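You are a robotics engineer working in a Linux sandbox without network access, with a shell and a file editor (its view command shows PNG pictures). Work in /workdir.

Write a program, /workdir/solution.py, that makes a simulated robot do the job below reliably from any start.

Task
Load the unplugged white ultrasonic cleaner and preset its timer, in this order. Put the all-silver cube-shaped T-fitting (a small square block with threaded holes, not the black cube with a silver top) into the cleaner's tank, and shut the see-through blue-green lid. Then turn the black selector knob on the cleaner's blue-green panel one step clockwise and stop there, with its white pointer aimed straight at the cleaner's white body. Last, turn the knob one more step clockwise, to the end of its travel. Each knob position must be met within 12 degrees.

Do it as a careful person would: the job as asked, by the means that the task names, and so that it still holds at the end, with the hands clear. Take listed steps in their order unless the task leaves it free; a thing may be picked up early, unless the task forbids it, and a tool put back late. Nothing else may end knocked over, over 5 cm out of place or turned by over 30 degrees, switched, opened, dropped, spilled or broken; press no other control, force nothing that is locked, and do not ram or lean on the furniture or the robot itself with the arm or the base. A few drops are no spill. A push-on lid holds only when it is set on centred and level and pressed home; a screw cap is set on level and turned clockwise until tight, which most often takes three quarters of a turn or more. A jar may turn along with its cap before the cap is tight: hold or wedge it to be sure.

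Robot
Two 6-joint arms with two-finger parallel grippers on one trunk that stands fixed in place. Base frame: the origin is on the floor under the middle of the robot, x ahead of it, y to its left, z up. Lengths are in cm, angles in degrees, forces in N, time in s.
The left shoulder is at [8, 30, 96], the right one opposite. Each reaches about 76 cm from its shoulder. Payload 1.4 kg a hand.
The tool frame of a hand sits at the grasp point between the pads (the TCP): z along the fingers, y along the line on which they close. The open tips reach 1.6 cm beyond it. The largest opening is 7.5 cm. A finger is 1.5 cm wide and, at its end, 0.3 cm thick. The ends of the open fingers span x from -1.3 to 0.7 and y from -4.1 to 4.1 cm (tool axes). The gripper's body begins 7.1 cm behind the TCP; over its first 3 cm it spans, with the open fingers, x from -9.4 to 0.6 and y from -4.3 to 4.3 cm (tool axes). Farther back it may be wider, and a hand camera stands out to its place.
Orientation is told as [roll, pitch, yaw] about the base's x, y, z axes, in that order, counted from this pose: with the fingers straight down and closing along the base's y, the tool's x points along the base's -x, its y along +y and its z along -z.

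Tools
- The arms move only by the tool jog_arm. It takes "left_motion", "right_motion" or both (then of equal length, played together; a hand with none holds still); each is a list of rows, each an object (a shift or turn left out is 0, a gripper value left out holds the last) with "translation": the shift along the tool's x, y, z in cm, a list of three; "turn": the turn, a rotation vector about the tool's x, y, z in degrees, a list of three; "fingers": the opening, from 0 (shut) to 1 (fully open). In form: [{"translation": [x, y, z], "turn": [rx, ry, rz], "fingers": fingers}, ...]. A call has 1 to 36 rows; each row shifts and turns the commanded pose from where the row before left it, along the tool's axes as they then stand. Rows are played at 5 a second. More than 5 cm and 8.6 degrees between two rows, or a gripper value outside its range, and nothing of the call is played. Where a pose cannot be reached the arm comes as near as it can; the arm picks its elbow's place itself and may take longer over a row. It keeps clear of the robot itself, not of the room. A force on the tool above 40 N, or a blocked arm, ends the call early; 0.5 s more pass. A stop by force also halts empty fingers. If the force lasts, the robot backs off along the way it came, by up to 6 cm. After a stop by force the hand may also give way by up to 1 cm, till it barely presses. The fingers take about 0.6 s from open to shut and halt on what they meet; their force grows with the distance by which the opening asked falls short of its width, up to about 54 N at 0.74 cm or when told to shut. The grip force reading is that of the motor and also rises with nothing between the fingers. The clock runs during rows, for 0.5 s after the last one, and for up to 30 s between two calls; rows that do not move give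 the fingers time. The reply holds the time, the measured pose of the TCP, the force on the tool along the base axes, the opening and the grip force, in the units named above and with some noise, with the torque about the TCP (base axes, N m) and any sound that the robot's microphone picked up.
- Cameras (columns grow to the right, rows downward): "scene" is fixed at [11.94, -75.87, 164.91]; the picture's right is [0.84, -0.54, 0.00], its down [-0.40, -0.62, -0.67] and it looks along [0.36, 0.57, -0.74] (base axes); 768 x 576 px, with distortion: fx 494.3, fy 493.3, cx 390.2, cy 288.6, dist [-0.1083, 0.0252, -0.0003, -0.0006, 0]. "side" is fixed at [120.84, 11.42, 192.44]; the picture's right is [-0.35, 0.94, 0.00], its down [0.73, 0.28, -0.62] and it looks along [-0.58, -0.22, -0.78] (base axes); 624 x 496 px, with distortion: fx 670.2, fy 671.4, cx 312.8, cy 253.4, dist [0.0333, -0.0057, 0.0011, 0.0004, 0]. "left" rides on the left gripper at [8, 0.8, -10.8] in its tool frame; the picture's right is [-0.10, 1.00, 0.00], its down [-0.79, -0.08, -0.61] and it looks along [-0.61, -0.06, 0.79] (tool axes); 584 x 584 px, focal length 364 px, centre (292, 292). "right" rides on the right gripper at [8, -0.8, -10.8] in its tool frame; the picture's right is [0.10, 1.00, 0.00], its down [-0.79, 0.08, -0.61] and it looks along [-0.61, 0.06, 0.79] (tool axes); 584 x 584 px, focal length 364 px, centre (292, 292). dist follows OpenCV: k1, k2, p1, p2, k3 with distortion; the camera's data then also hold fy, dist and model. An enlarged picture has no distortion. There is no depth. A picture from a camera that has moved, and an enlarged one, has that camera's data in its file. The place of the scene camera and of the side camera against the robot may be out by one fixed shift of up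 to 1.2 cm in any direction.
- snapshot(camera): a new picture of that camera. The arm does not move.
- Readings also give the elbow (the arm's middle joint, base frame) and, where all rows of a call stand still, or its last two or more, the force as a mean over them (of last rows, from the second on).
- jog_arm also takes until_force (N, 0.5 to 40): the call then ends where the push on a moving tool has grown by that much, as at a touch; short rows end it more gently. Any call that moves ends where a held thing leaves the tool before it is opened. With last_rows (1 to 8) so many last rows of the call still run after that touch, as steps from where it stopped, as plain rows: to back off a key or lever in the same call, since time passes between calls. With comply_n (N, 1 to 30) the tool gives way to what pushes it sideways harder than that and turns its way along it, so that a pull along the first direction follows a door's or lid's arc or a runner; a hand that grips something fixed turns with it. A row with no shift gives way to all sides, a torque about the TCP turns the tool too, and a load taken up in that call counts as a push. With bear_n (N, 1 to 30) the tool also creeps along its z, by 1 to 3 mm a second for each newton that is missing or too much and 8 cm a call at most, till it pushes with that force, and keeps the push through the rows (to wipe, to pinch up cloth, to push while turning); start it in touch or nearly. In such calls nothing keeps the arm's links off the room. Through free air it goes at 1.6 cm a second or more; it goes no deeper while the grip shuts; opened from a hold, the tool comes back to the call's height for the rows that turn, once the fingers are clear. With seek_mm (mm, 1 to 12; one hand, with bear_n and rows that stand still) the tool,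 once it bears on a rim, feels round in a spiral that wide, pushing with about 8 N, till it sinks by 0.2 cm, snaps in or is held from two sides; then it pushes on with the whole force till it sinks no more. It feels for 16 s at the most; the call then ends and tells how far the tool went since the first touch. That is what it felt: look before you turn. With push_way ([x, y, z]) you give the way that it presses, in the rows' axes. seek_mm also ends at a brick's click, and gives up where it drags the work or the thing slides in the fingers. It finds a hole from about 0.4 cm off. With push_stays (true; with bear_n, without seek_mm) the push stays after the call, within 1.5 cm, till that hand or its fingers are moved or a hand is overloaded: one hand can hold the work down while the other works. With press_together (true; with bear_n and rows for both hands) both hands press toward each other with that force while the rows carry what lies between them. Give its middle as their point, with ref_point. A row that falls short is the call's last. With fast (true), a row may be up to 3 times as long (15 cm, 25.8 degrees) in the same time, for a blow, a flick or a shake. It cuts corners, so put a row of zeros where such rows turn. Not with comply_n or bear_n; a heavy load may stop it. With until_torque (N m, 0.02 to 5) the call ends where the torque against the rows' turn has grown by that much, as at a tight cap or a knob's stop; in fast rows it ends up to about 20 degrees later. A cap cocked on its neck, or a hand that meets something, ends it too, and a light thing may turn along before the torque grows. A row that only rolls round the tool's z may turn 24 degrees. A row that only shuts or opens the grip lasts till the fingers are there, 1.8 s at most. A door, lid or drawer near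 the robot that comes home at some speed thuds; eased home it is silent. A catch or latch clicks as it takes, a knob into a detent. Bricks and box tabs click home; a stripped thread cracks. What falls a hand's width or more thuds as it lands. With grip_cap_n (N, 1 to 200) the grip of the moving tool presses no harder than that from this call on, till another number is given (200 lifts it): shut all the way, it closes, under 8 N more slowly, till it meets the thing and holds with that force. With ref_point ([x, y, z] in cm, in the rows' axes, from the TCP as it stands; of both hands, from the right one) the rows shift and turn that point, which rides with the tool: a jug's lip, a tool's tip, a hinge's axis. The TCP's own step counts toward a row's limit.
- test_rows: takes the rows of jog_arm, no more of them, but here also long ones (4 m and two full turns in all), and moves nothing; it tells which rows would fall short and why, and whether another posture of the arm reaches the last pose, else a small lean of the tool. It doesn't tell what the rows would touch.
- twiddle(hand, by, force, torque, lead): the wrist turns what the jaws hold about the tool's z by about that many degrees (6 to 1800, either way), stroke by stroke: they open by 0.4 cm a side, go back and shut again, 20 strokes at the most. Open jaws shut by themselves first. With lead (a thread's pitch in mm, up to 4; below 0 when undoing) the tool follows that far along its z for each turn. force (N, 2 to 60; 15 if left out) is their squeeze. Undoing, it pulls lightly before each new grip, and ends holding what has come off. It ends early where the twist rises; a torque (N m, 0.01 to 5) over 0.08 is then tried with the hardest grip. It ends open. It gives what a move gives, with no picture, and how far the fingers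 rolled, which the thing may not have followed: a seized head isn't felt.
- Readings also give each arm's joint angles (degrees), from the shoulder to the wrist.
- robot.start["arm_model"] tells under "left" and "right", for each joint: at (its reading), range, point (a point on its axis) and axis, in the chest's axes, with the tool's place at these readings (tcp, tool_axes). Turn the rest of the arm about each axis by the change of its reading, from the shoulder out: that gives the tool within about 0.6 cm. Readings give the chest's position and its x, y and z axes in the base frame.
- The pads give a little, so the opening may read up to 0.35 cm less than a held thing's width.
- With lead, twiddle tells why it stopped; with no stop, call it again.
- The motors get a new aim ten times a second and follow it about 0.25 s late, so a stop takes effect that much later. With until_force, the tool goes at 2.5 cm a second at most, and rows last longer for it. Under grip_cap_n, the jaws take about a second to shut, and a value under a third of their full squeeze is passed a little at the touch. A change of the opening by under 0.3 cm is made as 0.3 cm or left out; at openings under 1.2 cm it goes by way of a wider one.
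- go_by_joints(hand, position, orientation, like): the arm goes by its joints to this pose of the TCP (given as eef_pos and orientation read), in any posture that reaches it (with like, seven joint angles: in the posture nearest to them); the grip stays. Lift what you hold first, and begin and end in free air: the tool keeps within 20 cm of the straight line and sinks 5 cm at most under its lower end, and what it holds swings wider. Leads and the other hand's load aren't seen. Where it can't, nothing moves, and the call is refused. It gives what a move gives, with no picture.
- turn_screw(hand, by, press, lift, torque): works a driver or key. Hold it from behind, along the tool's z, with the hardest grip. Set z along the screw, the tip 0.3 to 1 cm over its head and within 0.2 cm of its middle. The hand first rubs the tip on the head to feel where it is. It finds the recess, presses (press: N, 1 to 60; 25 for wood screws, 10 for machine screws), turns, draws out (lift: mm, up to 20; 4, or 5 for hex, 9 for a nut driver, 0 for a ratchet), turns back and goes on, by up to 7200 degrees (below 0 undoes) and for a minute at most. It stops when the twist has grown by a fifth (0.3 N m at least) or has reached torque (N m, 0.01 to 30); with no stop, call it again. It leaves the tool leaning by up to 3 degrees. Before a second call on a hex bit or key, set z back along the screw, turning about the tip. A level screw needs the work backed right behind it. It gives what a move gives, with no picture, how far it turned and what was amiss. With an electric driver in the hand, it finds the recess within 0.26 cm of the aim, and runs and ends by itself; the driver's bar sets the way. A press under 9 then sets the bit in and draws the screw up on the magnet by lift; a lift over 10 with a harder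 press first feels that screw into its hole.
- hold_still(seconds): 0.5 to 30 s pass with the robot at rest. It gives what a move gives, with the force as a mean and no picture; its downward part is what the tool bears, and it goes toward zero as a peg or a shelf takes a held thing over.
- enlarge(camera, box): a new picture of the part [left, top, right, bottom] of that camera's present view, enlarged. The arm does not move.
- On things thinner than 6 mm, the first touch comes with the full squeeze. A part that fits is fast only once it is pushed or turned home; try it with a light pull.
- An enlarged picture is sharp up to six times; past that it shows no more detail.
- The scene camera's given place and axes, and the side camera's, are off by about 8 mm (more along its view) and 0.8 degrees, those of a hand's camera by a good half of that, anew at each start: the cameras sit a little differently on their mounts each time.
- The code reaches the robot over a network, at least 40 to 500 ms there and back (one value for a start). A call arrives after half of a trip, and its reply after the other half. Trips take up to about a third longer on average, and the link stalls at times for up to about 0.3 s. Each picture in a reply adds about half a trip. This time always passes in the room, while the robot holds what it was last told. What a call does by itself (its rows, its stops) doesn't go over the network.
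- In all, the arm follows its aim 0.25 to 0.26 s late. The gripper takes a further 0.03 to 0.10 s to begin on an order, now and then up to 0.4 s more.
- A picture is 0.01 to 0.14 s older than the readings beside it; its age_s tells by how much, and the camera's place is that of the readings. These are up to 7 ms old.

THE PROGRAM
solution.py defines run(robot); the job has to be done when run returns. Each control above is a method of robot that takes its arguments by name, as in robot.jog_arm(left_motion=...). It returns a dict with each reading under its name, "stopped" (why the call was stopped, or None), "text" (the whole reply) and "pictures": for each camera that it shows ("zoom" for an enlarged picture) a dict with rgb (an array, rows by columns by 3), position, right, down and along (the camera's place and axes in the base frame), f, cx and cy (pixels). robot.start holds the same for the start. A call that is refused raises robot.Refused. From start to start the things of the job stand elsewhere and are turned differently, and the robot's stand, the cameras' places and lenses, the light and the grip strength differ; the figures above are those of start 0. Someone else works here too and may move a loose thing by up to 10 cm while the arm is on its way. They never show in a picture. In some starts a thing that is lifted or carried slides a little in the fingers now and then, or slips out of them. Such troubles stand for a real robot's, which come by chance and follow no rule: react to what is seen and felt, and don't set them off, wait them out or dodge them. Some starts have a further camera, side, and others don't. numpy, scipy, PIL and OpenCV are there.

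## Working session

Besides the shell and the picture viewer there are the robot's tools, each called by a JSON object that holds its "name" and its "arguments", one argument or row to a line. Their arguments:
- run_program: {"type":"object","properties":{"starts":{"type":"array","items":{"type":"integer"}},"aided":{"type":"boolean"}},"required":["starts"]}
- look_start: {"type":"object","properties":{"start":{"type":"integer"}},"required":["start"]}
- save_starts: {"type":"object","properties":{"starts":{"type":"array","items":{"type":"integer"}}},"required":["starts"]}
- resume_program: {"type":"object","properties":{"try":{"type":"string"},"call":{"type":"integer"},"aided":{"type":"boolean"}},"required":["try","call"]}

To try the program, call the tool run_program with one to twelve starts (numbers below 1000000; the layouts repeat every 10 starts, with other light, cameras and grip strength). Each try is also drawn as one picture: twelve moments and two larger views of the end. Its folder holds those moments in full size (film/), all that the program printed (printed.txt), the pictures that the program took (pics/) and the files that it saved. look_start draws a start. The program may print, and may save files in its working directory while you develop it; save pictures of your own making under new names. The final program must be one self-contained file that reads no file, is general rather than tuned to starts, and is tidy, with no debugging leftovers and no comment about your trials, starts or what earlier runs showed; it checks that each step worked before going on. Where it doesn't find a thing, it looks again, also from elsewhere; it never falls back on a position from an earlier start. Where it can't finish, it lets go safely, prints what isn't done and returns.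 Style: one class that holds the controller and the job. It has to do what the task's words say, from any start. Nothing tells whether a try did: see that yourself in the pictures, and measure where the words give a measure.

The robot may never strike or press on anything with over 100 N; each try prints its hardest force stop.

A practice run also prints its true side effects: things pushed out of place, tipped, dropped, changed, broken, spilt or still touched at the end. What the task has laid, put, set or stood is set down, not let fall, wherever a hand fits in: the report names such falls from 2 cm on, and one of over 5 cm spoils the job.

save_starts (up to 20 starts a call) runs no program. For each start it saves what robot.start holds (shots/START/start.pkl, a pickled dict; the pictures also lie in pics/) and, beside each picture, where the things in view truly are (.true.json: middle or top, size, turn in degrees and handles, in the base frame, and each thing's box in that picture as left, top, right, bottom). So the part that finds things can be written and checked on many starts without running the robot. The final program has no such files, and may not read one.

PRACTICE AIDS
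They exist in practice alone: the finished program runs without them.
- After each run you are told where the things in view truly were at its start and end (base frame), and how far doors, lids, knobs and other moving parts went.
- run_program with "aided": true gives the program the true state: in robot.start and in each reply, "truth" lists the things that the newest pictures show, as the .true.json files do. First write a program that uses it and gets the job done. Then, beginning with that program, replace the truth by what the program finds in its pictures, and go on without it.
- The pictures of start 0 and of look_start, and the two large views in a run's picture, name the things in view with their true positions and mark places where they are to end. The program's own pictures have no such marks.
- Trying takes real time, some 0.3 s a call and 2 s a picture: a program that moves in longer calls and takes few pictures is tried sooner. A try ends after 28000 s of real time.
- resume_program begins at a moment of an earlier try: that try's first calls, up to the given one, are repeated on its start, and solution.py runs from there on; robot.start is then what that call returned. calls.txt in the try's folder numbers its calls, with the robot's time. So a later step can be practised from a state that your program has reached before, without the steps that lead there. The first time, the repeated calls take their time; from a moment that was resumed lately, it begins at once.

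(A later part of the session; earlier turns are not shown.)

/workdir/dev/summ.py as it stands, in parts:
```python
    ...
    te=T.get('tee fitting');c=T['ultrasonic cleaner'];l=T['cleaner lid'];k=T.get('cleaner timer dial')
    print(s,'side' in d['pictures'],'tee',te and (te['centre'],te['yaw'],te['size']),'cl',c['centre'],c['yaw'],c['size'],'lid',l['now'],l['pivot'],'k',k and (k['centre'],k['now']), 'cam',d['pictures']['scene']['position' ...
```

{"name": "run_program", "arguments": {
  "starts": [0,1,3],
  "aided": true
}}

```text
start 0: the program ran to its end; ended at 2 s after 4 calls; force stops 0; side effects: none; picture: runs/002_start0/film.png
truly, at the start (base frame, cm): tee fitting middle [64.2, -38.0, 77.0], turned -127.0 degrees; ultrasonic cleaner middle [57.7, -6.8, 81.4], turned -41.0 degrees; cleaner lid middle [65.0, 1.4, 93.7], turned to 105.0 degrees (shut 0.0, open 105.0); cleaner timer dial middle [50.3, -9.3, 81.9], turned to -50.0 degrees (shut -50.0, open 50.0); zip bag middle [37.3, -52.3, 76.4], turned -135.0 degrees; zip bag middle [39.5, -50.8, 76.5], turned -135.0 degrees; zip bag middle [43.5, -49.4, 76.6], turned -135.0 degrees; zip bag middle [40.7, -46.6, 76.6], turned -136.0 degrees; zip bag middle [42.2, -50.5, 77.0], turned -139.0 degrees; zip bag middle [45.3, -44.7, 76.4], turned -135.0 degrees; foil pouch middle [49.0, -66.0, 76.9], turned -136.0 degrees; fitting collar middle [51.2, -50.7, 77.6], turned 175.0 degrees; wide compression fitting middle [51.2, -50.7, 77.1], turned 175.0 degrees; foil pouch middle [52.6, -59.3, 77.0], turned -135.0 degrees; fitting collar middle [52.7, -48.4, 77.6], turned 30.0 degrees; fitting collar middle [46.7, -38.6, 77.6], turned -135.0 degrees
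truly, at the end (base frame, cm): tee fitting middle [64.2, -38.0, 77.0], turned -127.0 degrees; ultrasonic cleaner middle [57.7, -6.8, 81.4], turned -41.0 degrees; cleaner lid middle [65.0, 1.4, 93.7], turned to 105.0 degrees (shut 0.0, open 105.0); cleaner timer dial middle [50.3, -9.3, 81.9], turned to -50.0 degrees (shut -50.0, open 50.0); zip bag middle [37.3, -52.3, 76.4], turned -135.0 degrees; zip bag middle [39.5, -50.8, 76.5], turned -135.0 degrees; zip bag middle [43.5, -49.4, 76.6], turned -135.0 degrees; zip bag middle [40.7, -46.6, 76.6], turned -136.0 degrees; zip bag middle [42.2, -50.5, 77.0], turned -139.0 degrees; zip bag middle [45.3, -44.7, 76.4], turned -135.0 degrees; foil pouch middle [49.0, -66.0, 76.9], turned -136.0 degrees; fitting collar middle [51.2, -50.7, 77.6], turned 175.0 degrees; wide compression fitting middle [51.2, -50.7, 77.1], turned 175.0 degrees; foil pouch middle [52.6, -59.3, 77.0], turned -135.0 degrees; fitting collar middle [52.7, -48.4, 77.6], turned 30.0 degrees; fitting collar middle [46.7, -38.6, 77.6], turned -135.0 degrees
truly, parts that move: cleaner lid turns from 0 (shut) to 105 (open) degrees: 105 at the start, 105 to 105 on the way, 105 at the end; cleaner timer dial turns from -50 (shut) to 50 (open) degrees: -50 at the start, -50 to -50 on the way, -50 at the end
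<class 'list'> [{'name': 'tee fitting', 'centre': [64.2, -38.0, 77.0], 'size': [2.4, 2.4, 2.0], 'yaw': -127.0, 'tilt': 0, 'foot_top_z': [76.0, 78.0]}, {'name': 'ultrasonic cleaner', 'centre': [57.7, -6.8, 81.4], 'size': [18.4, 17.8, 10.8], 'yaw': -41.0, 'tilt': 0, 'foot_top_z': [76.0, 86.8]}, {'name': 'cleaner lid
scene tee fitting [454, 311, 548, 404] (576, 768, 3) {'position': array([ 11.94, -75.87, 164.91]), 'right': array([ 0.8445, -0.5355,  0.    ]), 'down': array([-0.3957, -0.6239, -0.6739]), 'along': array([ 0.3609,  0.5691, -0.7388]), 'f': 2989.0, 'cx': -295.0, 'cy': -136.0, 'age_s': 0.043} 6.05 times; it has an f, cx and cy of its own ['stopped', 'text', '6.05 times; it has an f, cx and cy of its own', 'truth', 'pictures']
scene ultrasonic cleaner [323, 182, 470, 329] (576, 768, 3) {'position': array([ 11.94, -75.87, 164.91]), 'right': array([ 0.8445, -0.5355,  0.    ]), 'down': array([-0.3957, -0.6239, -0.6739]), 'along': array([ 0.3609,  0.5691, -0.7388]), 'f': 1920.4, 'cx': 359.0, 'cy': 418.1, 'age_s': 0.021} 3.89 times; it has an f, cx and cy of its own ['stopped', 'text', '3.89 times; it has an f, cx and cy of its own', 'truth', 'pictures']
side tee fitting [131, 288, 231, 388] (497, 624, 3) {'position': array([120.84,  11.42, 192.44]), 'right': array([-0.352,  0.936,  0.   ]), 'down': array([ 0.7316,  0.2751, -0.6238]), 'along': array([-0.5839, -0.2195, -0.7816]), 'f': 3341.7, 'cx': 967.7, 'cy': -171.6, 'age_s': 0.039} 4.99 times; it has an f, cx and cy of its own ['stopped', 'text', '4.99 times; it has an f, cx and cy of its own', 'truth', 'pictures']
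side ultrasonic cleaner [249, 245, 432, 428] (497, 624, 3) {'position': array([120.84,  11.42, 192.44]), 'right': array([-0.352,  0.936,  0.   ]), 'down': array([ 0.7316,  0.2751, -0.6238]), 'along': array([-0.5839, -0.2195, -0.7816]), 'f': 1827.5, 'cx': 236.5, 'cy': 22.7, 'age_s': 0.044} 2.73 times; it has an f, cx and cy of its own ['stopped', 'text', '2.73 times; it has an f, cx and cy of its own', 'truth', 'pictures']

start 1: the program ran to its end; ended at 1 s after 4 calls; force stops 0; side effects: none; picture: runs/002_start1/film.png
truly, at the start (base frame, cm): tee fitting middle [60.7, -34.5, 77.0], turned -127.0 degrees; ultrasonic cleaner middle [55.6, 5.5, 81.4], turned 18.0 degrees; cleaner lid middle [52.2, 15.9, 93.7], turned to 105.0 degrees (shut 0.0, open 105.0); cleaner timer dial middle [53.9, -2.3, 81.9], turned to -50.0 degrees (shut -50.0, open 50.0); zip bag middle [33.8, -48.7, 76.4], turned -135.0 degrees; zip bag middle [35.9, -47.3, 76.5], turned -135.0 degrees; zip bag middle [40.0, -45.9, 76.6], turned -135.0 degrees; zip bag middle [38.7, -47.0, 77.0], turned -139.0 degrees; zip bag middle [37.1, -43.0, 76.6], turned -136.0 degrees; zip bag middle [41.8, -41.2, 76.4], turned -135.0 degrees; foil pouch middle [45.5, -62.5, 76.9], turned -136.0 degrees; fitting collar middle [47.7, -47.1, 77.6], turned 175.0 degrees; wide compression fitting middle [47.7, -47.1, 77.1], turned 175.0 degrees; foil pouch middle [49.1, -55.8, 77.0], turned -135.0 degrees; fitting collar middle [49.2, -44.9, 77.6], turned 30.0 degrees; wide compression fitting middle [49.2, -44.9, 77.1], turned 30.0 degrees
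truly, at the end (base frame, cm): tee fitting middle [60.7, -34.5, 77.0], turned -127.0 degrees; ultrasonic cleaner middle [55.6, 5.5, 81.4], turned 18.0 degrees; cleaner lid middle [52.2, 15.9, 93.7], turned to 105.0 degrees (shut 0.0, open 105.0); cleaner timer dial middle [53.9, -2.3, 81.9], turned to -50.0 degrees (shut -50.0, open 50.0); zip bag middle [33.8, -48.7, 76.4], turned -135.0 degrees; zip bag middle [35.9, -47.3, 76.5], turned -135.0 degrees; zip bag middle [40.0, -45.9, 76.6], turned -135.0 degrees; zip bag middle [38.7, -47.0, 77.0], turned -139.0 degrees; zip bag middle [37.1, -43.0, 76.6], turned -136.0 degrees; zip bag middle [41.8, -41.2, 76.4], turned -135.0 degrees; foil pouch middle [45.5, -62.5, 76.9], turned -136.0 degrees; fitting collar middle [47.7, -47.1, 77.6], turned 175.0 degrees; wide compression fitting middle [47.7, -47.1, 77.1], turned 175.0 degrees; foil pouch middle [49.1, -55.8, 77.0], turned -135.0 degrees; fitting collar middle [49.2, -44.9, 77.6], turned 30.0 degrees; wide compression fitting middle [49.2, -44.9, 77.1], turned 30.0 degrees
truly, parts that move: cleaner lid turns from 0 (shut) to 105 (open) degrees: 105 at the start, 105 to 105 on the way, 105 at the end; cleaner timer dial turns from -50 (shut) to 50 (open) degrees: -50 at the start, -50 to -50 on the way, -50 at the end
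<class 'list'> [{'name': 'tee fitting', 'centre': [60.7, -34.5, 77.0], 'size': [2.4, 2.4, 2.0], 'yaw': -127.0, 'tilt': 0, 'foot_top_z': [76.0, 78.0]}, {'name': 'ultrasonic cleaner', 'centre': [55.6, 5.5, 81.4], 'size': [18.4, 17.8, 10.8], 'yaw': 18.0, 'tilt': 0, 'foot_top_z': [76.0, 86.8]}, {'name': 'cleaner lid',
scene tee fitting [118, 255, 241, 379] (576, 768, 3) {'position': array([ 84.92,  23.37, 165.53]), 'right': array([-0.5573,  0.8303,  0.    ]), 'down': array([ 0.6943,  0.466 , -0.5485]), 'along': array([-0.4555, -0.3057, -0.8361]), 'f': 2875.3, 'cx': 1356.2, 'cy': 155.5, 'age_s': 0.049} 4.54 times; it has an f, cx and cy of its own ['stopped', 'text', '4.54 times; it has an f, cx and cy of its own', 'truth', 'pictures']
scene ultrasonic cleaner [275, 275, 526, 526] (576, 768, 3) {'position': array([ 84.92,  23.37, 165.53]), 'right': array([-0.5573,  0.8303,  0.    ]), 'down': array([ 0.6943,  0.466 , -0.5485]), 'along': array([-0.4555, -0.3057, -0.8361]), 'f': 1421.1, 'cx': 359.8, 'cy': 30.7, 'age_s': 0.052} 2.24 times; it has an f, cx and cy of its own ['stopped', 'text', '2.24 times; it has an f, cx and cy of its own', 'truth', 'pictures']
refused 504 is not a number from 0 to 496
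side ultrasonic cleaner [311, 207, 481, 378] (497, 624, 3) {'position': array([ 89.68, -38.85, 165.13]), 'right': array([0.5755, 0.8178, 0.    ]), 'down': array([ 0.6397, -0.4502, -0.623 ]), 'along': array([-0.5095,  0.3585, -0.7822]), 'f': 1399.9, 'cx': 70.3, 'cy': 134.9, 'age_s': 0.04} 2.92 times; it has an f, cx and cy of its own ['stopped', 'text', '2.92 times; it has an f, cx and cy of its own', 'truth', 'pictures']

start 3: the program ran to its end; ended at 0 s after 4 calls; force stops 0; side effects: none; picture: runs/002_start3/film.png
truly, at the start (base frame, cm): tee fitting middle [64.2, -31.0, 77.0], turned -127.0 degrees; ultrasonic cleaner middle [59.4, 8.0, 81.5], turned -180.0 degrees; cleaner lid middle [59.4, -3.0, 93.7], turned to 105.0 degrees (shut 0.0, open 105.0); cleaner timer dial middle [63.4, 14.8, 82.0], turned to -50.0 degrees (shut -50.0, open 50.0); fitting collar middle [46.7, -31.6, 77.6], turned -135.0 degrees; barbed fitting middle [46.7, -31.6, 77.1], turned -135.0 degrees; fitting collar middle [48.1, -29.0, 77.4], turned -63.0 degrees; hose fitting middle [48.1, -29.0, 76.9], turned -63.0 degrees; fitting collar middle [49.8, -30.8, 77.4], turned -35.0 degrees; zip bag middle [45.3, -37.7, 76.4], turned -135.0 degrees; zip bag middle [40.7, -39.5, 76.6], turned -136.0 degrees; fitting collar middle [50.0, -27.0, 77.4], turned -61.0 degrees; hose fitting middle [49.8, -30.8, 76.9], turned -35.0 degrees; hose fitting middle [50.0, -27.0, 76.9], turned -61.0 degrees; zip bag middle [42.2, -43.5, 77.0], turned -139.0 degrees; fitting collar middle [51.6, -28.7, 77.4], turned -33.0 degrees
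truly, at the end (base frame, cm): tee fitting middle [64.2, -31.0, 77.0], turned -127.0 degrees; ultrasonic cleaner middle [59.4, 8.0, 81.5], turned -180.0 degrees; cleaner lid middle [59.4, -3.0, 93.7], turned to 105.0 degrees (shut 0.0, open 105.0); cleaner timer dial middle [63.4, 14.8, 82.0], turned to -50.0 degrees (shut -50.0, open 50.0); fitting collar middle [46.7, -31.6, 77.6], turned -135.0 degrees; barbed fitting middle [46.7, -31.6, 77.1], turned -135.0 degrees; fitting collar middle [48.1, -29.0, 77.4], turned -63.0 degrees; hose fitting middle [48.1, -29.0, 76.9], turned -63.0 degrees; fitting collar middle [49.8, -30.8, 77.4], turned -35.0 degrees; zip bag middle [45.3, -37.7, 76.4], turned -135.0 degrees; zip bag middle [40.7, -39.5, 76.6], turned -136.0 degrees; fitting collar middle [50.0, -27.0, 77.4], turned -61.0 degrees; hose fitting middle [49.8, -30.8, 76.9], turned -35.0 degrees; hose fitting middle [50.0, -27.0, 76.9], turned -61.0 degrees; zip bag middle [42.2, -43.5, 77.0], turned -139.0 degrees; fitting collar middle [51.6, -28.7, 77.4], turned -33.0 degrees
truly, parts that move: cleaner lid turns from 0 (shut) to 105 (open) degrees: 105 at the start, 105 to 105 on the way, 105 at the end; cleaner timer dial turns from -50 (shut) to 50 (open) degrees: -50 at the start, -50 to -50 on the way, -50 at the end
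<class 'list'> [{'name': 'tee fitting', 'centre': [64.2, -31.0, 77.0], 'size': [2.4, 2.4, 2.0], 'yaw': -127.0, 'tilt': 0, 'foot_top_z': [76.0, 78.0]}, {'name': 'ultrasonic cleaner', 'centre': [59.4, 8.0, 81.5], 'size': [18.4, 17.8, 10.8], 'yaw': -180.0, 'tilt': 0, 'foot_top_z': [76.0, 86.9]}, {'name': 'cleaner lid
scene tee fitting [163, 267, 288, 392] (576, 768, 3) {'position': array([ 98.11,  33.82, 155.68]), 'right': array([-0.658,  0.753,  0.   ]), 'down': array([ 0.536 ,  0.4684, -0.7024]), 'along': array([-0.5289, -0.4622, -0.7118]), 'f': 2939.5, 'cx': 1139.0, 'cy': 98.9, 'age_s': 0.027} 4.53 times; it has an f, cx and cy of its own ['stopped', 'text', '4.53 times; it has an f, cx and cy of its own', 'truth', 'pictures']
scene ultrasonic cleaner [303, 283, 571, 551] (576, 768, 3) {'position': array([ 98.11,  33.82, 155.68]), 'right': array([-0.658,  0.753,  0.   ]), 'down': array([ 0.536 ,  0.4684, -0.7024]), 'along': array([-0.5289, -0.4622, -0.7118]), 'f': 1354.6, 'cx': 282.6, 'cy': 11.7, 'age_s': 0.051} 2.09 times; it has an f, cx and cy of its own ['stopped', 'text', '2.09 times; it has an f, cx and cy of its own', 'truth', 'pictures']
side tee fitting [247, 154, 334, 241] (497, 624, 3) {'position': array([ 27.59,  79.84, 179.44]), 'right': array([-0.9621, -0.2726,  0.    ]), 'down': array([-0.1962,  0.6924, -0.6943]), 'along': array([ 0.1893, -0.6681, -0.7196]), 'f': 3833.0, 'cx': 439.3, 'cy': 567.2, 'age_s': 0.035} 5.72 times; it has an f, cx and cy of its own ['stopped', 'text', '5.72 times; it has an f, cx and cy of its own', 'truth', 'pictures']
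side ultrasonic cleaner [158, 210, 345, 398] (497, 624, 3) {'position': array([ 27.59,  79.84, 179.44]), 'right': array([-0.9621, -0.2726,  0.    ]), 'down': array([-0.1962,  0.6924, -0.6943]), 'along': array([ 0.1893, -0.6681, -0.7196]), 'f': 1776.7, 'cx': 474.1, 'cy': 114.8, 'age_s': 0.026} 2.65 times; it has an f, cx and cy of its own ['stopped', 'text', '2.65 times; it has an f, cx and cy of its own', 'truth', 'pictures']
```

```bash
cd /workdir; ls -R runs/002_start0; cat runs/002_start0/calls.txt; cat > dev/mont.py <<'E'
import sys,cv2,numpy as np
def mont(ims,cols,w,h=None):
    out=[]
    for im in ims:
        if isinstance(im,str): im=cv2.imread(im)
        if h is None: h=int(w*im.shape[0]/im.shape[1])
        s=min(w/im.shape[1],h/im.shape[0]); im=cv2.resize(im,None,fx=s,fy=s,interpolation=cv2.INTER_AREA if s<1 else cv2.INTER_CUBIC)[:h,:w]
        c=np.zeros((h,w,3),np.uint8); c[:im.shape[0],:im.shape[1]]=im; out.append(c)
    while len(out)%cols: out.append(np.zeros_like(out[0]))
    return np.vstack([np.hstack(out[i:i+cols]) for i in range(0,len(out),cols)])
if __name__=='__main__':
    cv2.imwrite(sys.argv[1],mont(sys.argv[4:],int(sys.argv[2]),int(sys.argv[3])))
E
python3 dev/mont.py dev/m0.png 2 768 $(ls runs/002_start0/pics/*zoom*.png runs/002_start1/pics/*zoom*.png | head -6)
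```

```text
runs/002_start0:
calls.txt
film
film.png
pics
printed.txt
solution.py
zooms.pkl

runs/002_start0/film:
00_0s.png
01_0s.png
02_0s.png
03_0s.png
04_0s.png
05_0s.png
06_2s.png
07_2s.png
08_2s.png
09_2s.png
10_2s.png
11_2s.png

runs/002_start0/pics:
000_left.json
000_left.png
000_right.json
000_right.png
000_scene.json
000_scene.png
000_side.json
000_side.png
001_zoom.json
001_zoom.png
002_zoom.json
002_zoom.png
003_zoom.json
003_zoom.png
004_zoom.json
004_zoom.png
1 0.2 s enlarge
2 0.7 s enlarge
3 1.2 s enlarge
4 1.6 s enlarge
```

View /workdir/dev/m0.png

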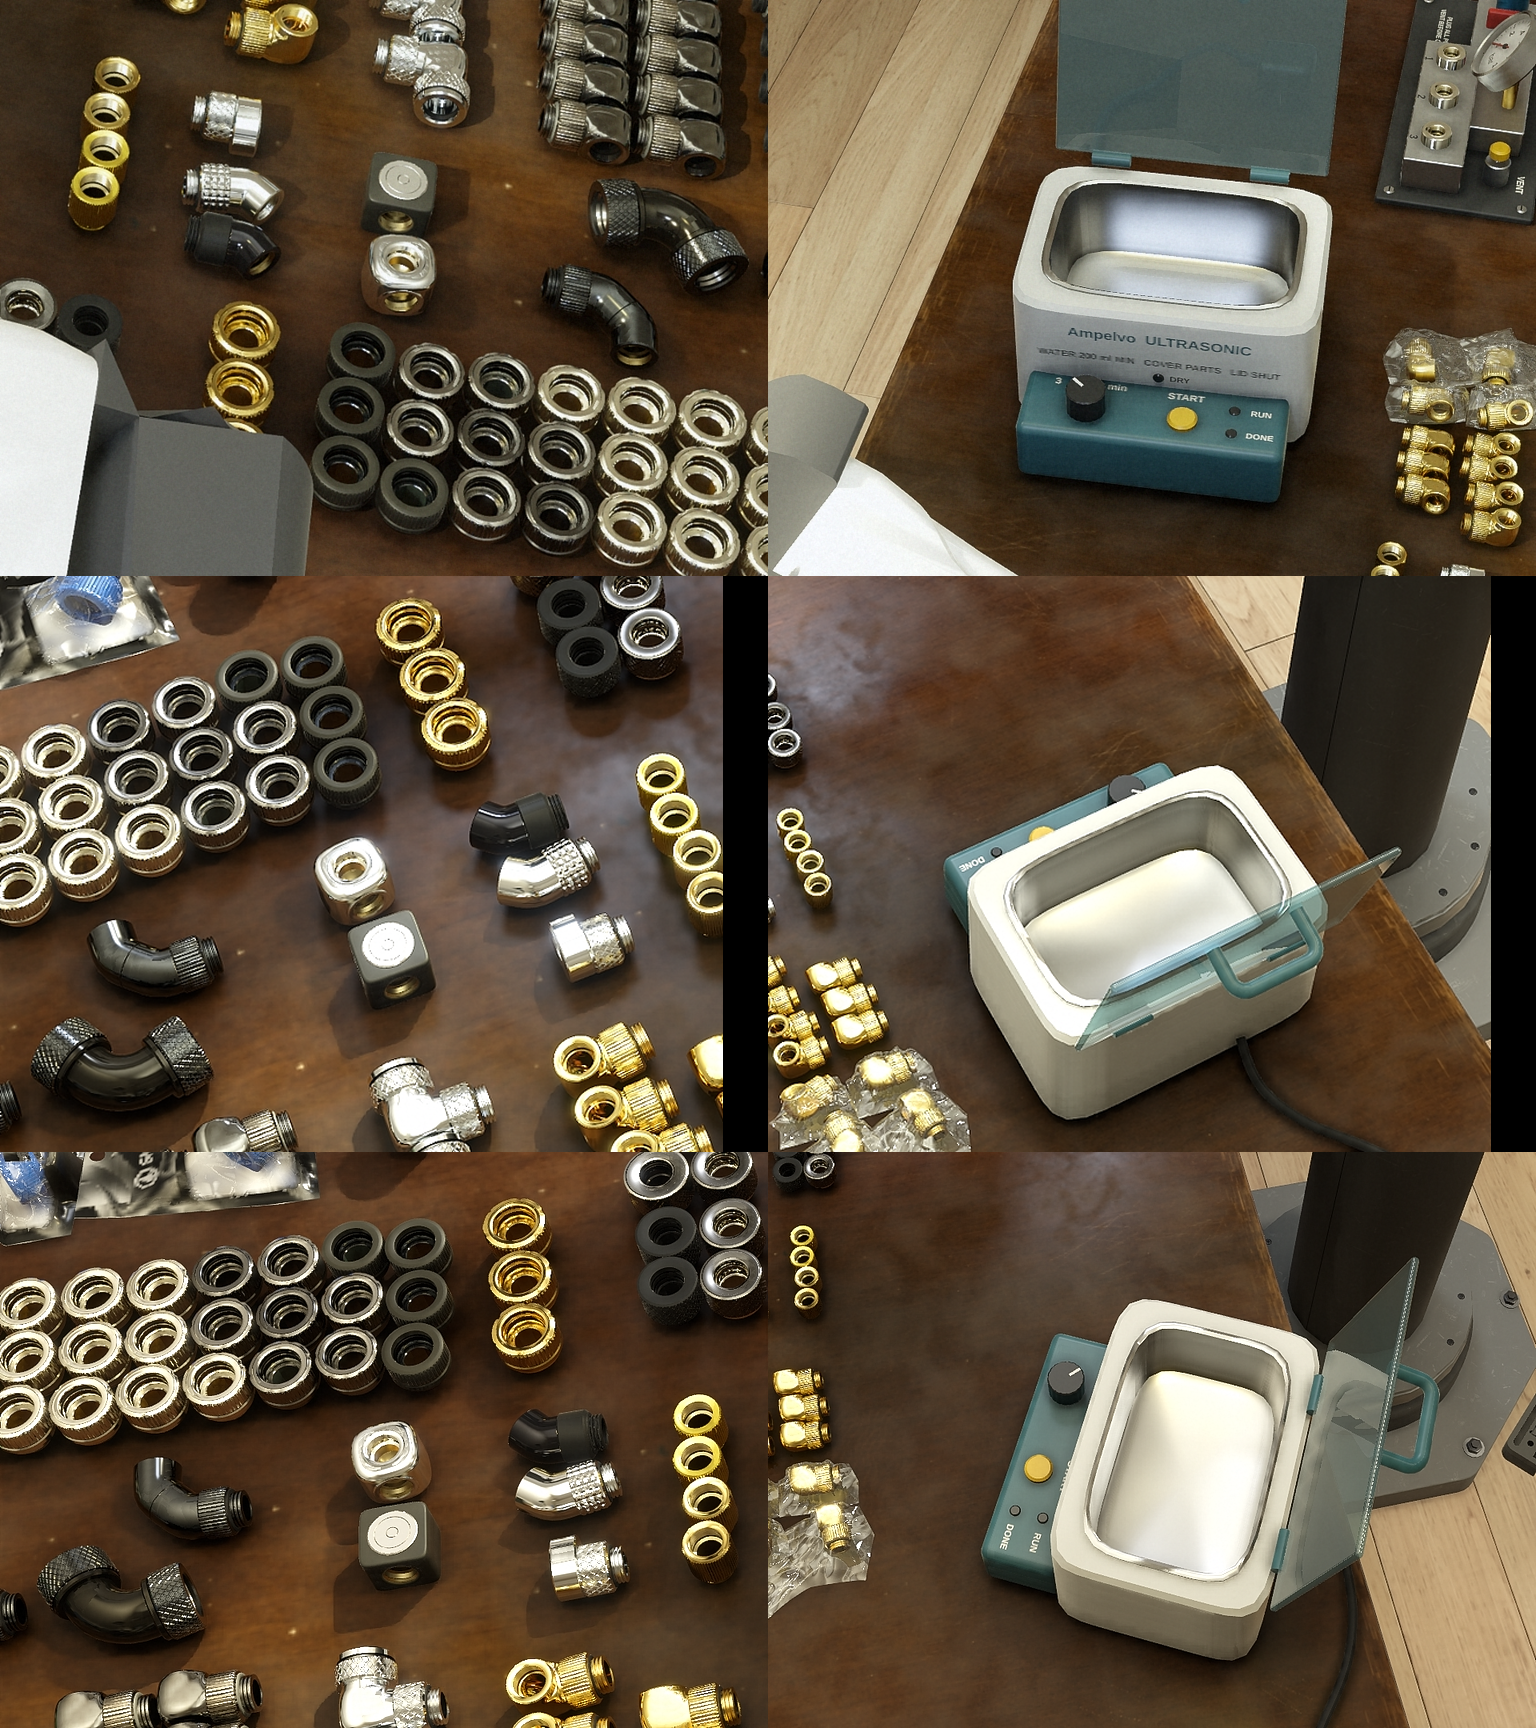

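```bash
cd /workdir; cat > dev/base.py <<'E'
import numpy as np, cv2, pickle
from scipy.spatial.transform import Rotation as Rot
DOWN=np.diag([-1.,1,-1])
def Rof(o): return Rot.from_euler('xyz',o,degrees=True).as_matrix()@DOWN
def Oof(R): return Rot.from_matrix(R@DOWN).as_euler('xyz',degrees=True)
def proj(p, X):
    R=np.array([p['right'],p['down'],p['along']]); c=(np.array(X)-p['position'])@R.T
    x,y=c[...,0]/c[...,2],c[...,1]/c[...,2]
    k=p.get('dist',[0]*5); r=x*x+y*y; s=1+k[0]*r+k[1]*r*r
    return np.stack([p['cx']+p['f']*x*s,p['cy']+p.get('fy',p['f'])*y*s],-1), p['f']/c[...,2]
class Rec:
    def __init__(s,robot):
        s.r=robot; s.log=[('start',{},robot.start)]; s.last=robot.start; s.f=open('log.txt','w')
    def p(s,*a): print(*a,file=s.f,flush=True)
    def call(s,n,tag='',**k):
        try: o=getattr(s.r,n)(**k)
        except s.r.Refused as e:
            s.p('REFUSED',n,tag,e); return None
        s.log.append((n+':'+tag,k,o))
        if 'left_eef_pos' in o: s.last=o
        s.p(len(s.log)-1,n,tag,list(o.get('pictures',{})),o['text'].replace('\n',' | '))
        return o
    def zoom(s,cam,X,r,tag=''):
        if cam not in s.r.start['pictures']: return
        p=s.r.start['pictures'][cam]; uv,sc=proj(p,X); h,w=p['rgb'].shape[:2]
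        box=[int(np.clip(uv[0]-r*sc,0,w)),int(np.clip(uv[1]-r*sc,0,h)),int(np.clip(uv[0]+r*sc,0,w)),int(np.clip(uv[1]+r*sc,0,h))]
        return s.call('enlarge',tag,camera=cam,box=box)
    def save(s): pickle.dump(s.log,open('log.pkl','wb'))
E
cat dev/base.py > solution.py; cat >> solution.py <<'E'
def run(robot):
    r=Rec(robot)
    row=lambda t=(0,0,0),u=(0,0,0),**k:dict(translation=list(t),turn=list(u),**k)
    r.call('jog_arm','zero',right_motion=[row()])
    r.call('jog_arm','zero',right_motion=[row()])
    r.call('jog_arm','up',right_motion=[row((0,0,-2))]*5)
    r.call('jog_arm','zero',right_motion=[row()])
    r.call('jog_arm','dn',right_motion=[row((0,0,2))]*2)
    r.call('jog_arm','dn',right_motion=[row((0,0,.2))])
    r.call('jog_arm','up',right_motion=[row((0,0,-.2))])
    r.call('jog_arm','up',right_motion=[row((0,0,-.2))])
    r.call('jog_arm','up',right_motion=[row((0,0,-.2))])
    r.call('jog_arm','up',right_motion=[row((0,0,-.2))])
    r.call('test_rows','t',right_motion=[row((-40,0,0))])
    for P,o,g in (([45,-35,95],[0,0,0],1),([45,-35,110],[0,-60,0],1),([45,-25,110],[50,-40,0],0.35),([45,-40,110],[-50,-20,0],0),([45,-40,105],[0,-30,60],1)):
        r.call('go_by_joints',str((P,o)),hand='right',position=P,orientation=o)
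        r.call('jog_arm','g',right_motion=[row(fingers=g)])
        r.call('snapshot',camera='right')
        X=np.array(P)+Rof(o)@[0,0,-9]
        r.zoom('scene',X,15); r.zoom('side',X,15)
    r.save()
E
```

```text
(no output)
```

{"name": "run_program", "arguments": {
  "starts": [0],
  "aided": true
}}

```text
start 0: the program ran to its end; ended at 31 s after 36 calls; force stops 0; side effects: none; picture: runs/003_start0/film.png
truly, at the start (base frame, cm): tee fitting middle [64.2, -38.0, 77.0], turned -127.0 degrees; ultrasonic cleaner middle [57.7, -6.8, 81.4], turned -41.0 degrees; cleaner lid middle [65.0, 1.4, 93.7], turned to 105.0 degrees (shut 0.0, open 105.0); cleaner timer dial middle [50.3, -9.3, 81.9], turned to -50.0 degrees (shut -50.0, open 50.0); zip bag middle [37.3, -52.3, 76.4], turned -135.0 degrees; zip bag middle [39.5, -50.8, 76.5], turned -135.0 degrees; zip bag middle [43.5, -49.4, 76.6], turned -135.0 degrees; zip bag middle [40.7, -46.6, 76.6], turned -136.0 degrees; zip bag middle [42.2, -50.5, 77.0], turned -139.0 degrees; zip bag middle [45.3, -44.7, 76.4], turned -135.0 degrees; foil pouch middle [49.0, -66.0, 76.9], turned -136.0 degrees; fitting collar middle [51.2, -50.7, 77.6], turned 175.0 degrees; wide compression fitting middle [51.2, -50.7, 77.1], turned 175.0 degrees; foil pouch middle [52.6, -59.3, 77.0], turned -135.0 degrees; fitting collar middle [52.7, -48.4, 77.6], turned 30.0 degrees; fitting collar middle [46.7, -38.6, 77.6], turned -135.0 degrees
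truly, at the end (base frame, cm): tee fitting middle [64.2, -38.0, 77.0], turned -127.0 degrees; ultrasonic cleaner middle [57.7, -6.8, 81.4], turned -41.0 degrees; cleaner lid middle [65.0, 1.4, 93.7], turned to 105.0 degrees (shut 0.0, open 105.0); cleaner timer dial middle [50.3, -9.3, 81.9], turned to -50.0 degrees (shut -50.0, open 50.0); fitting collar middle [46.7, -38.6, 77.6], turned -135.0 degrees; fitting collar middle [48.1, -36.1, 77.4], turned -63.0 degrees; fitting collar middle [49.8, -37.9, 77.4], turned -35.0 degrees; barbed fitting middle [46.7, -38.6, 77.1], turned -135.0 degrees; fitting collar middle [50.0, -34.0, 77.4], turned -61.0 degrees; fitting collar middle [51.6, -35.8, 77.4], turned -33.0 degrees; hose fitting middle [49.8, -37.9, 76.9], turned -35.0 degrees; hose fitting middle [48.1, -36.1, 76.9], turned -63.0 degrees; zip bag middle [42.2, -50.5, 77.0], turned -139.0 degrees; zip bag middle [45.3, -44.7, 76.4], turned -135.0 degrees; fitting collar middle [54.4, -40.8, 77.4], turned -30.0 degrees; fitting collar middle [51.7, -32.5, 77.4], turned 29.0 degrees
truly, parts that move: cleaner lid turns from 0 (shut) to 105 (open) degrees: 105 at the start, 105 to 105 on the way, 105 at the end; cleaner timer dial turns from -50 (shut) to 50 (open) degrees: -50 at the start, -50 to -50 on the way, -50 at the end; cleaner start button slides from 0 (shut) to 2 (open) mm: -0 at the start, -0 to -0 on the way, -0 at the end
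```

```bash
cd /workdir; head -1 runs/003_start0/log.txt; python3 - <<'E'
import pickle
L=pickle.load(open('runs/003_start0/log.pkl','rb'))
for i,(n,k,o) in enumerate(L):
    if 'right_eef_pos' in o: print(i,n,o['t'],o['right_eef_pos'],o['right_orientation'],o['right_wrist_force'],o['right_finger_gap'],o['right_joint angles'],list(o['pictures']),o['stopped'])
    elif 'enl' not in n: print(i,n,o['text'],list(o))
E
python3 dev/mont.py dev/m0.png 3 640 $(ls runs/003_start0/pics/*.png | grep -v 000_ | tail -15); ls runs/003_start0/pics/*.png | wc -l
```

```text
1 jog_arm zero [] t: 0.9 | left_eef_pos: [39.72, 29.98, 88.55] | left_orientation: [0.4, -0.1, -0.5] | left_wrist_force: [0.3, -0.3, -0.2] | left_mean force: [-0.07, 0.04, -0.26] | left_moment: [-0.01, 0.04, -0.01] | left_finger_gap: 7.49 | left_grasp_force: 0.0 | left_joint angles: [0.3, 26.6, 0.0, 93.3, 60.0, 90.4, -0.2] | left_elbow: [19.79, 29.91, 119.6] | right_eef_pos: [28.85, -57.15, 88.82] | right_orientation: [-0.8, -0.4, -0.1] | right_wrist_force: [0.2, -0.8, -0.2] | right_mean force: [0.1, -0.16, -0.19] | right_moment: [-0.01, -0.01, -0.02] | right_finger_gap: 7.49 | right_grasp_force: 0.0 | right_joint angles: [-44.7, 26.6, 0.0, 92.6, 59.9, 90.3, -44.6] | right_elbow: [15.79, -39.71, 119.6] | right joints allow a turn about the tool's z of: [170.0, -70.0] | chest position: [-0.0, 0.01, 95.98] | chest axes: [[1.0, 0.0, 0.0], [0.0, 1.0, 0.0], [0.0, 0.0, 1.0]]
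0 start 0.0 [28.84, -57.16, 88.82] [-0.8, -0.4, -0.1] [-1.2, -0.8, 0.1] 7.49 [-44.8, 26.6, 0.0, 92.6, 59.9, 90.3, -44.6] ['scene', 'right', 'left', 'side'] None
1 jog_arm:zero 0.9 [28.85, -57.15, 88.82] [-0.8, -0.4, -0.1] [0.2, -0.8, -0.2] 7.49 [-44.7, 26.6, 0.0, 92.6, 59.9, 90.3, -44.6] [] None
2 jog_arm:zero 2.0 [28.85, -57.15, 88.82] [-0.8, -0.4, -0.1] [0.1, -0.2, -0.3] 7.49 [-44.7, 26.6, 0.0, 92.6, 59.9, 90.3, -44.6] [] None
3 jog_arm:up 3.8 [28.76, -56.89, 98.3] [-0.3, 0.1, -0.1] [0.2, 0.4, -3.1] 7.49 [-44.6, 24.8, 0.0, 73.6, 81.5, 90.3, -44.5] [] None
4 jog_arm:zero 4.8 [28.76, -56.91, 98.3] [-0.3, 0.1, -0.2] [-0.5, 0.0, -2.2] 7.49 [-44.6, 24.8, 0.0, 73.6, 81.5, 90.3, -44.5] [] None
5 jog_arm:dn 6.0 [28.96, -57.12, 94.69] [-0.6, -0.2, -0.1] [0.5, -1.4, 1.2] 7.49 [-44.6, 24.8, 0.0, 81.8, 72.9, 90.3, -44.5] [] None
6 jog_arm:dn 7.0 [28.86, -57.08, 94.56] [-0.5, -0.1, -0.1] [2.5, -3.0, 0.6] 7.49 [-44.7, 24.8, 0.0, 82.1, 72.7, 90.3, -44.5] [] None
7 jog_arm:up 8.0 [28.85, -57.06, 94.58] [-0.5, -0.1, -0.1] [4.1, -2.8, 0.2] 7.49 [-44.7, 24.8, 0.0, 82.1, 72.7, 90.3, -44.5] [] None
8 jog_arm:up 9.0 [28.76, -56.98, 94.58] [-0.3, 0.1, -0.1] [-0.1, 1.2, -2.2] 7.49 [-44.7, 24.8, 0.0, 82.1, 73.0, 90.3, -44.5] [] None
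9 jog_arm:up 10.0 [28.73, -56.99, 94.69] [-0.3, 0.2, -0.2] [-0.2, 0.7, -1.5] 7.49 [-44.7, 24.8, 0.0, 81.9, 73.2, 90.3, -44.5] [] None
10 jog_arm:up 11.0 [28.74, -56.99, 94.86] [-0.3, 0.2, -0.2] [-0.3, 0.9, -2.2] 7.49 [-44.7, 24.8, 0.0, 81.5, 73.6, 90.3, -44.5] [] None
11 test_rows:t right hand would fall short: row 1 (row 1: joint 4 at its end (1 is at the shoulder); short by 29.6 cm and 0.0 degrees; no clear posture reaches the last pose from here) ['stopped', 'text', 'right hand would fall short', 'truth', 'pictures']
12 go_by_joints:([45, -35, 95], [0, 0, 0]) 12.8 [45.03, -34.88, 95.29] [-0.1, -0.7, 0.5] [-8.2, 0.7, -3.5] 7.49 [-6.4, 38.2, 0.0, 59.6, 81.5, 90.0, -6.9] [] None
13 jog_arm:g 13.8 [45.0, -34.85, 95.27] [0.0, -0.6, 0.5] [-4.5, 0.1, -1.9] 7.49 [-6.3, 38.2, 0.0, 59.6, 81.6, 90.0, -6.9] [] None
14 snapshot: taken ['stopped', 'text', 'taken', 'truth', 'pictures']
17 go_by_joints:([45, -35, 110], [0, -60, 0]) 16.7 [45.08, -34.96, 109.84] [-0.4, -59.5, 0.4] [4.7, 1.4, 3.3] 7.49 [-10.3, -12.7, 0.0, 107.1, 26.5, 81.2, -5.5] [] None
18 jog_arm:g 17.7 [45.08, -34.96, 109.83] [-0.4, -59.5, 0.4] [1.9, -0.1, 1.7] 7.49 [-10.3, -12.7, 0.0, 107.1, 26.5, 81.2, -5.5] [] None
19 snapshot: taken ['stopped', 'text', 'taken', 'truth', 'pictures']
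22 go_by_joints:([45, -25, 110], [50, -40, 0]) 20.5 [44.79, -24.87, 110.12] [49.8, -40.2, -0.2] [-3.0, 2.5, -2.1] 7.49 [-12.1, 13.5, 0.0, 76.2, 63.4, 33.6, -16.6] [] None
23 jog_arm:g 21.9 [44.91, -24.9, 110.12] [49.6, -39.9, 0.3] [-4.7, 2.8, -2.6] 2.62 [-12.1, 14.3, 0.0, 75.1, 64.5, 33.6, -17.3] [] None
24 snapshot: taken ['stopped', 'text', 'taken', 'truth', 'pictures']
27 go_by_joints:([45, -40, 110], [-50, -20, 0]) 24.9 [44.83, -40.1, 110.2] [-49.7, -20.1, 0.0] [-9.2, -3.6, -5.6] 2.62 [3.8, 26.8, 0.0, 55.2, 82.2, 140.9, 5.6] [] None
28 jog_arm:g 26.1 [44.82, -40.11, 110.21] [-49.7, -20.1, 0.0] [-3.2, -0.5, -1.5] 0.0 [3.8, 26.7, 0.0, 55.3, 82.2, 140.9, 5.6] [] None
29 snapshot: taken ['stopped', 'text', 'taken', 'truth', 'pictures']
32 jog_arm:g 29.3 [44.83, -40.09, 110.21] [-49.7, -20.1, 0.0] [-3.7, -2.0, -2.3] 7.49 [3.8, 26.8, 0.0, 55.2, 82.2, 140.9, 5.6] [] None
33 snapshot: taken ['stopped', 'text', 'taken', 'truth', 'pictures']
19
```

View /workdir/dev/m0.png

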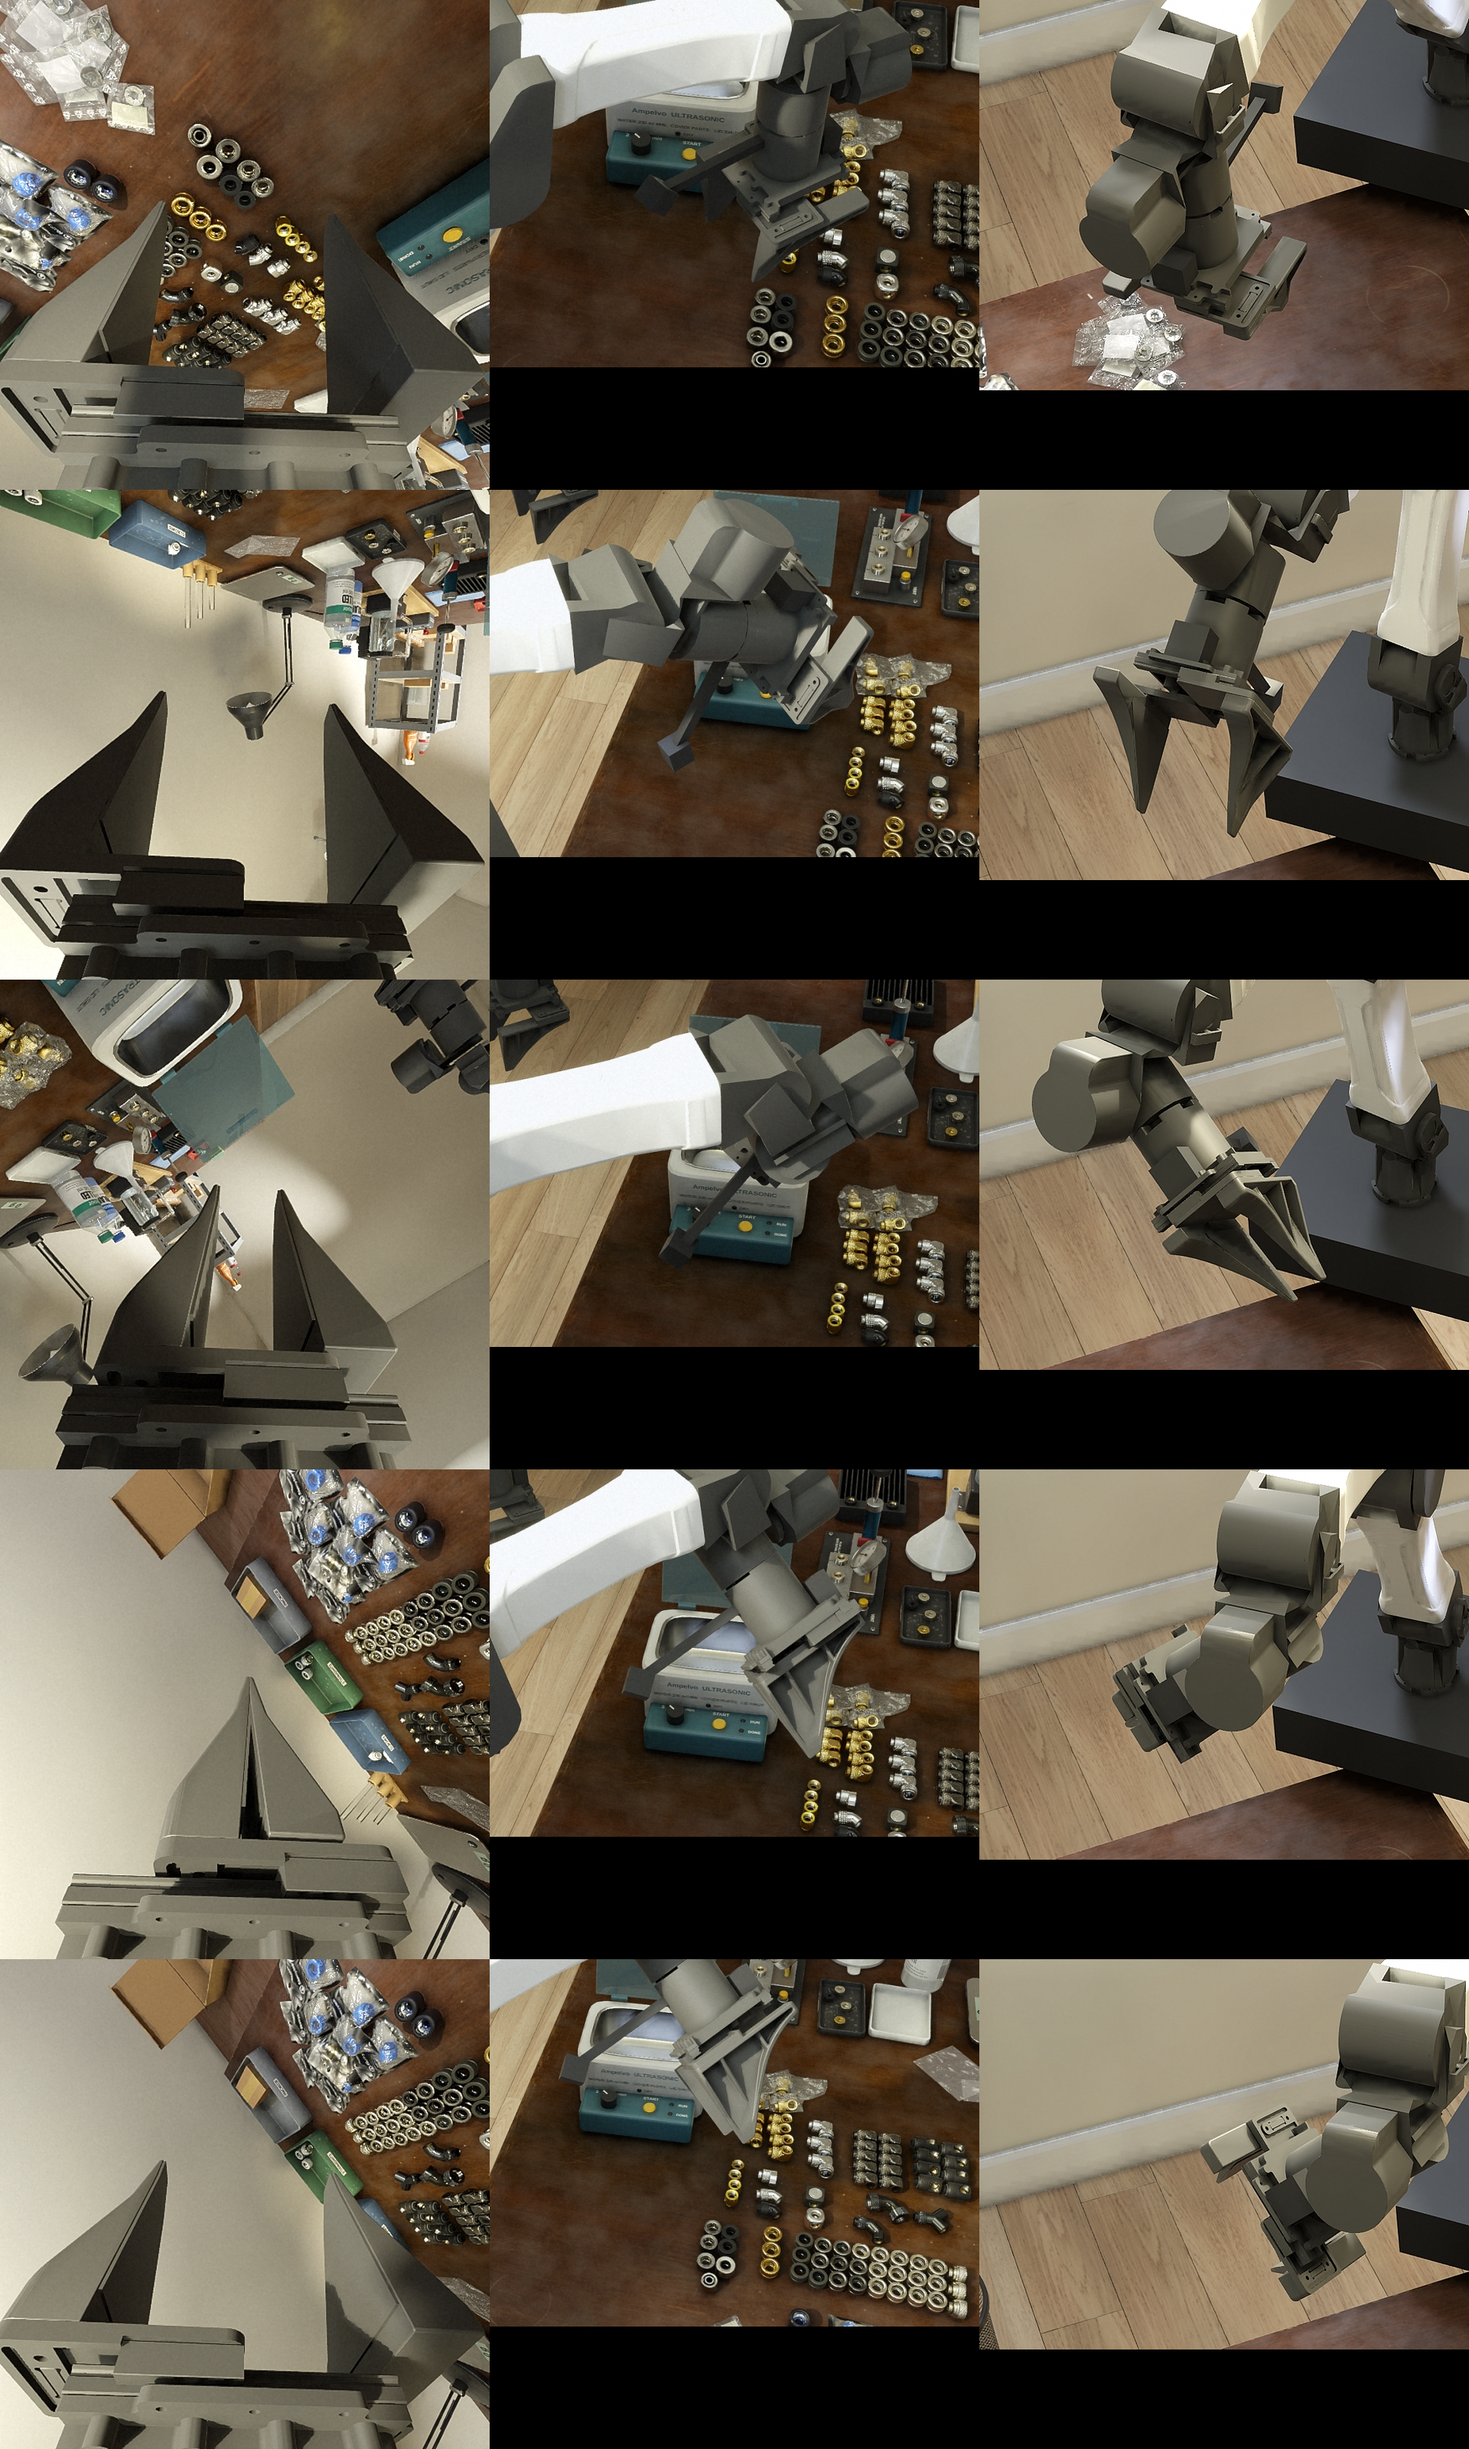

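```bash
cd /workdir; cat > dev/rect.py <<'E'
import sys; sys.path.insert(0,'dev')
from base import *; from mont import mont
ims=[]
for s,cam,z in ((1,'scene',10.8),(1,'scene',5.0),(3,'scene',10.8),(3,'side',5.0)):
    T,out=pickle.load(open(f'runs/002_start{s}/zooms.pkl','rb'))
    c=T['ultrasonic cleaner']; R=Rot.from_euler('z',c['yaw'],degrees=True).as_matrix(); o=np.array(c['centre'])-[0,0,5.4]
    q=[q for a,n,q in out if a==cam and n[0]=='u'][0]
    g=np.arange(-11,11,1/32); X,Y=np.meshgrid(g,-g)
    uv,_=proj(q,np.stack([X,Y,X*0+z],-1)@R.T+o)
    im=cv2.remap(q['rgb'],uv[...,0].astype('f'),uv[...,1].astype('f'),cv2.INTER_CUBIC)[...,::-1].copy()
    for i in range(-10,11):
        for j in range(-10,11): cv2.circle(im,((i+11)*32,(11-j)*32),2 if i%5==0 and j%5==0 else 1,(0,0,255),-1)
    ims.append(im)
cv2.imwrite('dev/m0.png',mont(ims,2,704))
E
python3 dev/rect.py; python3 - <<'E'
import json,glob,numpy as np
from scipy.spatial.transform import Rotation as Rot
A={}
for s in range(10):
    T={}
    for f in glob.glob(f'/workdir/shots/{s}/pics/*.true.json'):
        for t in json.load(open(f))['things']: T.setdefault(t['name'],t)
    c=T['ultrasonic cleaner']; R=Rot.from_euler('z',c['yaw'],degrees=True).as_matrix(); o=np.array(c['centre'])-[0,0,5.4]
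    for n,t in T.items():
        if n.startswith('cleaner'):
            for k in ('centre','pivot','handles'):
                if k in t: A.setdefault((n,k),[]).append((np.ravel(t[k])[:3]-o)@R)
for k,v in A.items(): print(k,np.mean(v,0).round(2),np.std(v,0).round(2),len(v))
E
```

```text
('cleaner lid', 'centre') [ 0.02 10.98 17.69] [0.06 0.02 0.03] 10
('cleaner lid', 'pivot') [1.000e-02 9.020e+00 1.109e+01] [0.03 0.04 0.03] 10
('cleaner lid', 'handles') [1.000e-02 1.470e+01 2.119e+01] [0.05 0.03 0.03] 10
('cleaner timer dial', 'centre') [-3.98 -6.79  5.9 ] [0.05 0.04 0.  ] 10
('cleaner timer dial', 'pivot') [-3.98 -6.79  5.  ] [0.05 0.04 0.  ] 10
('cleaner timer dial', 'handles') [-3.98 -6.79  6.  ] [0.05 0.04 0.  ] 10
```

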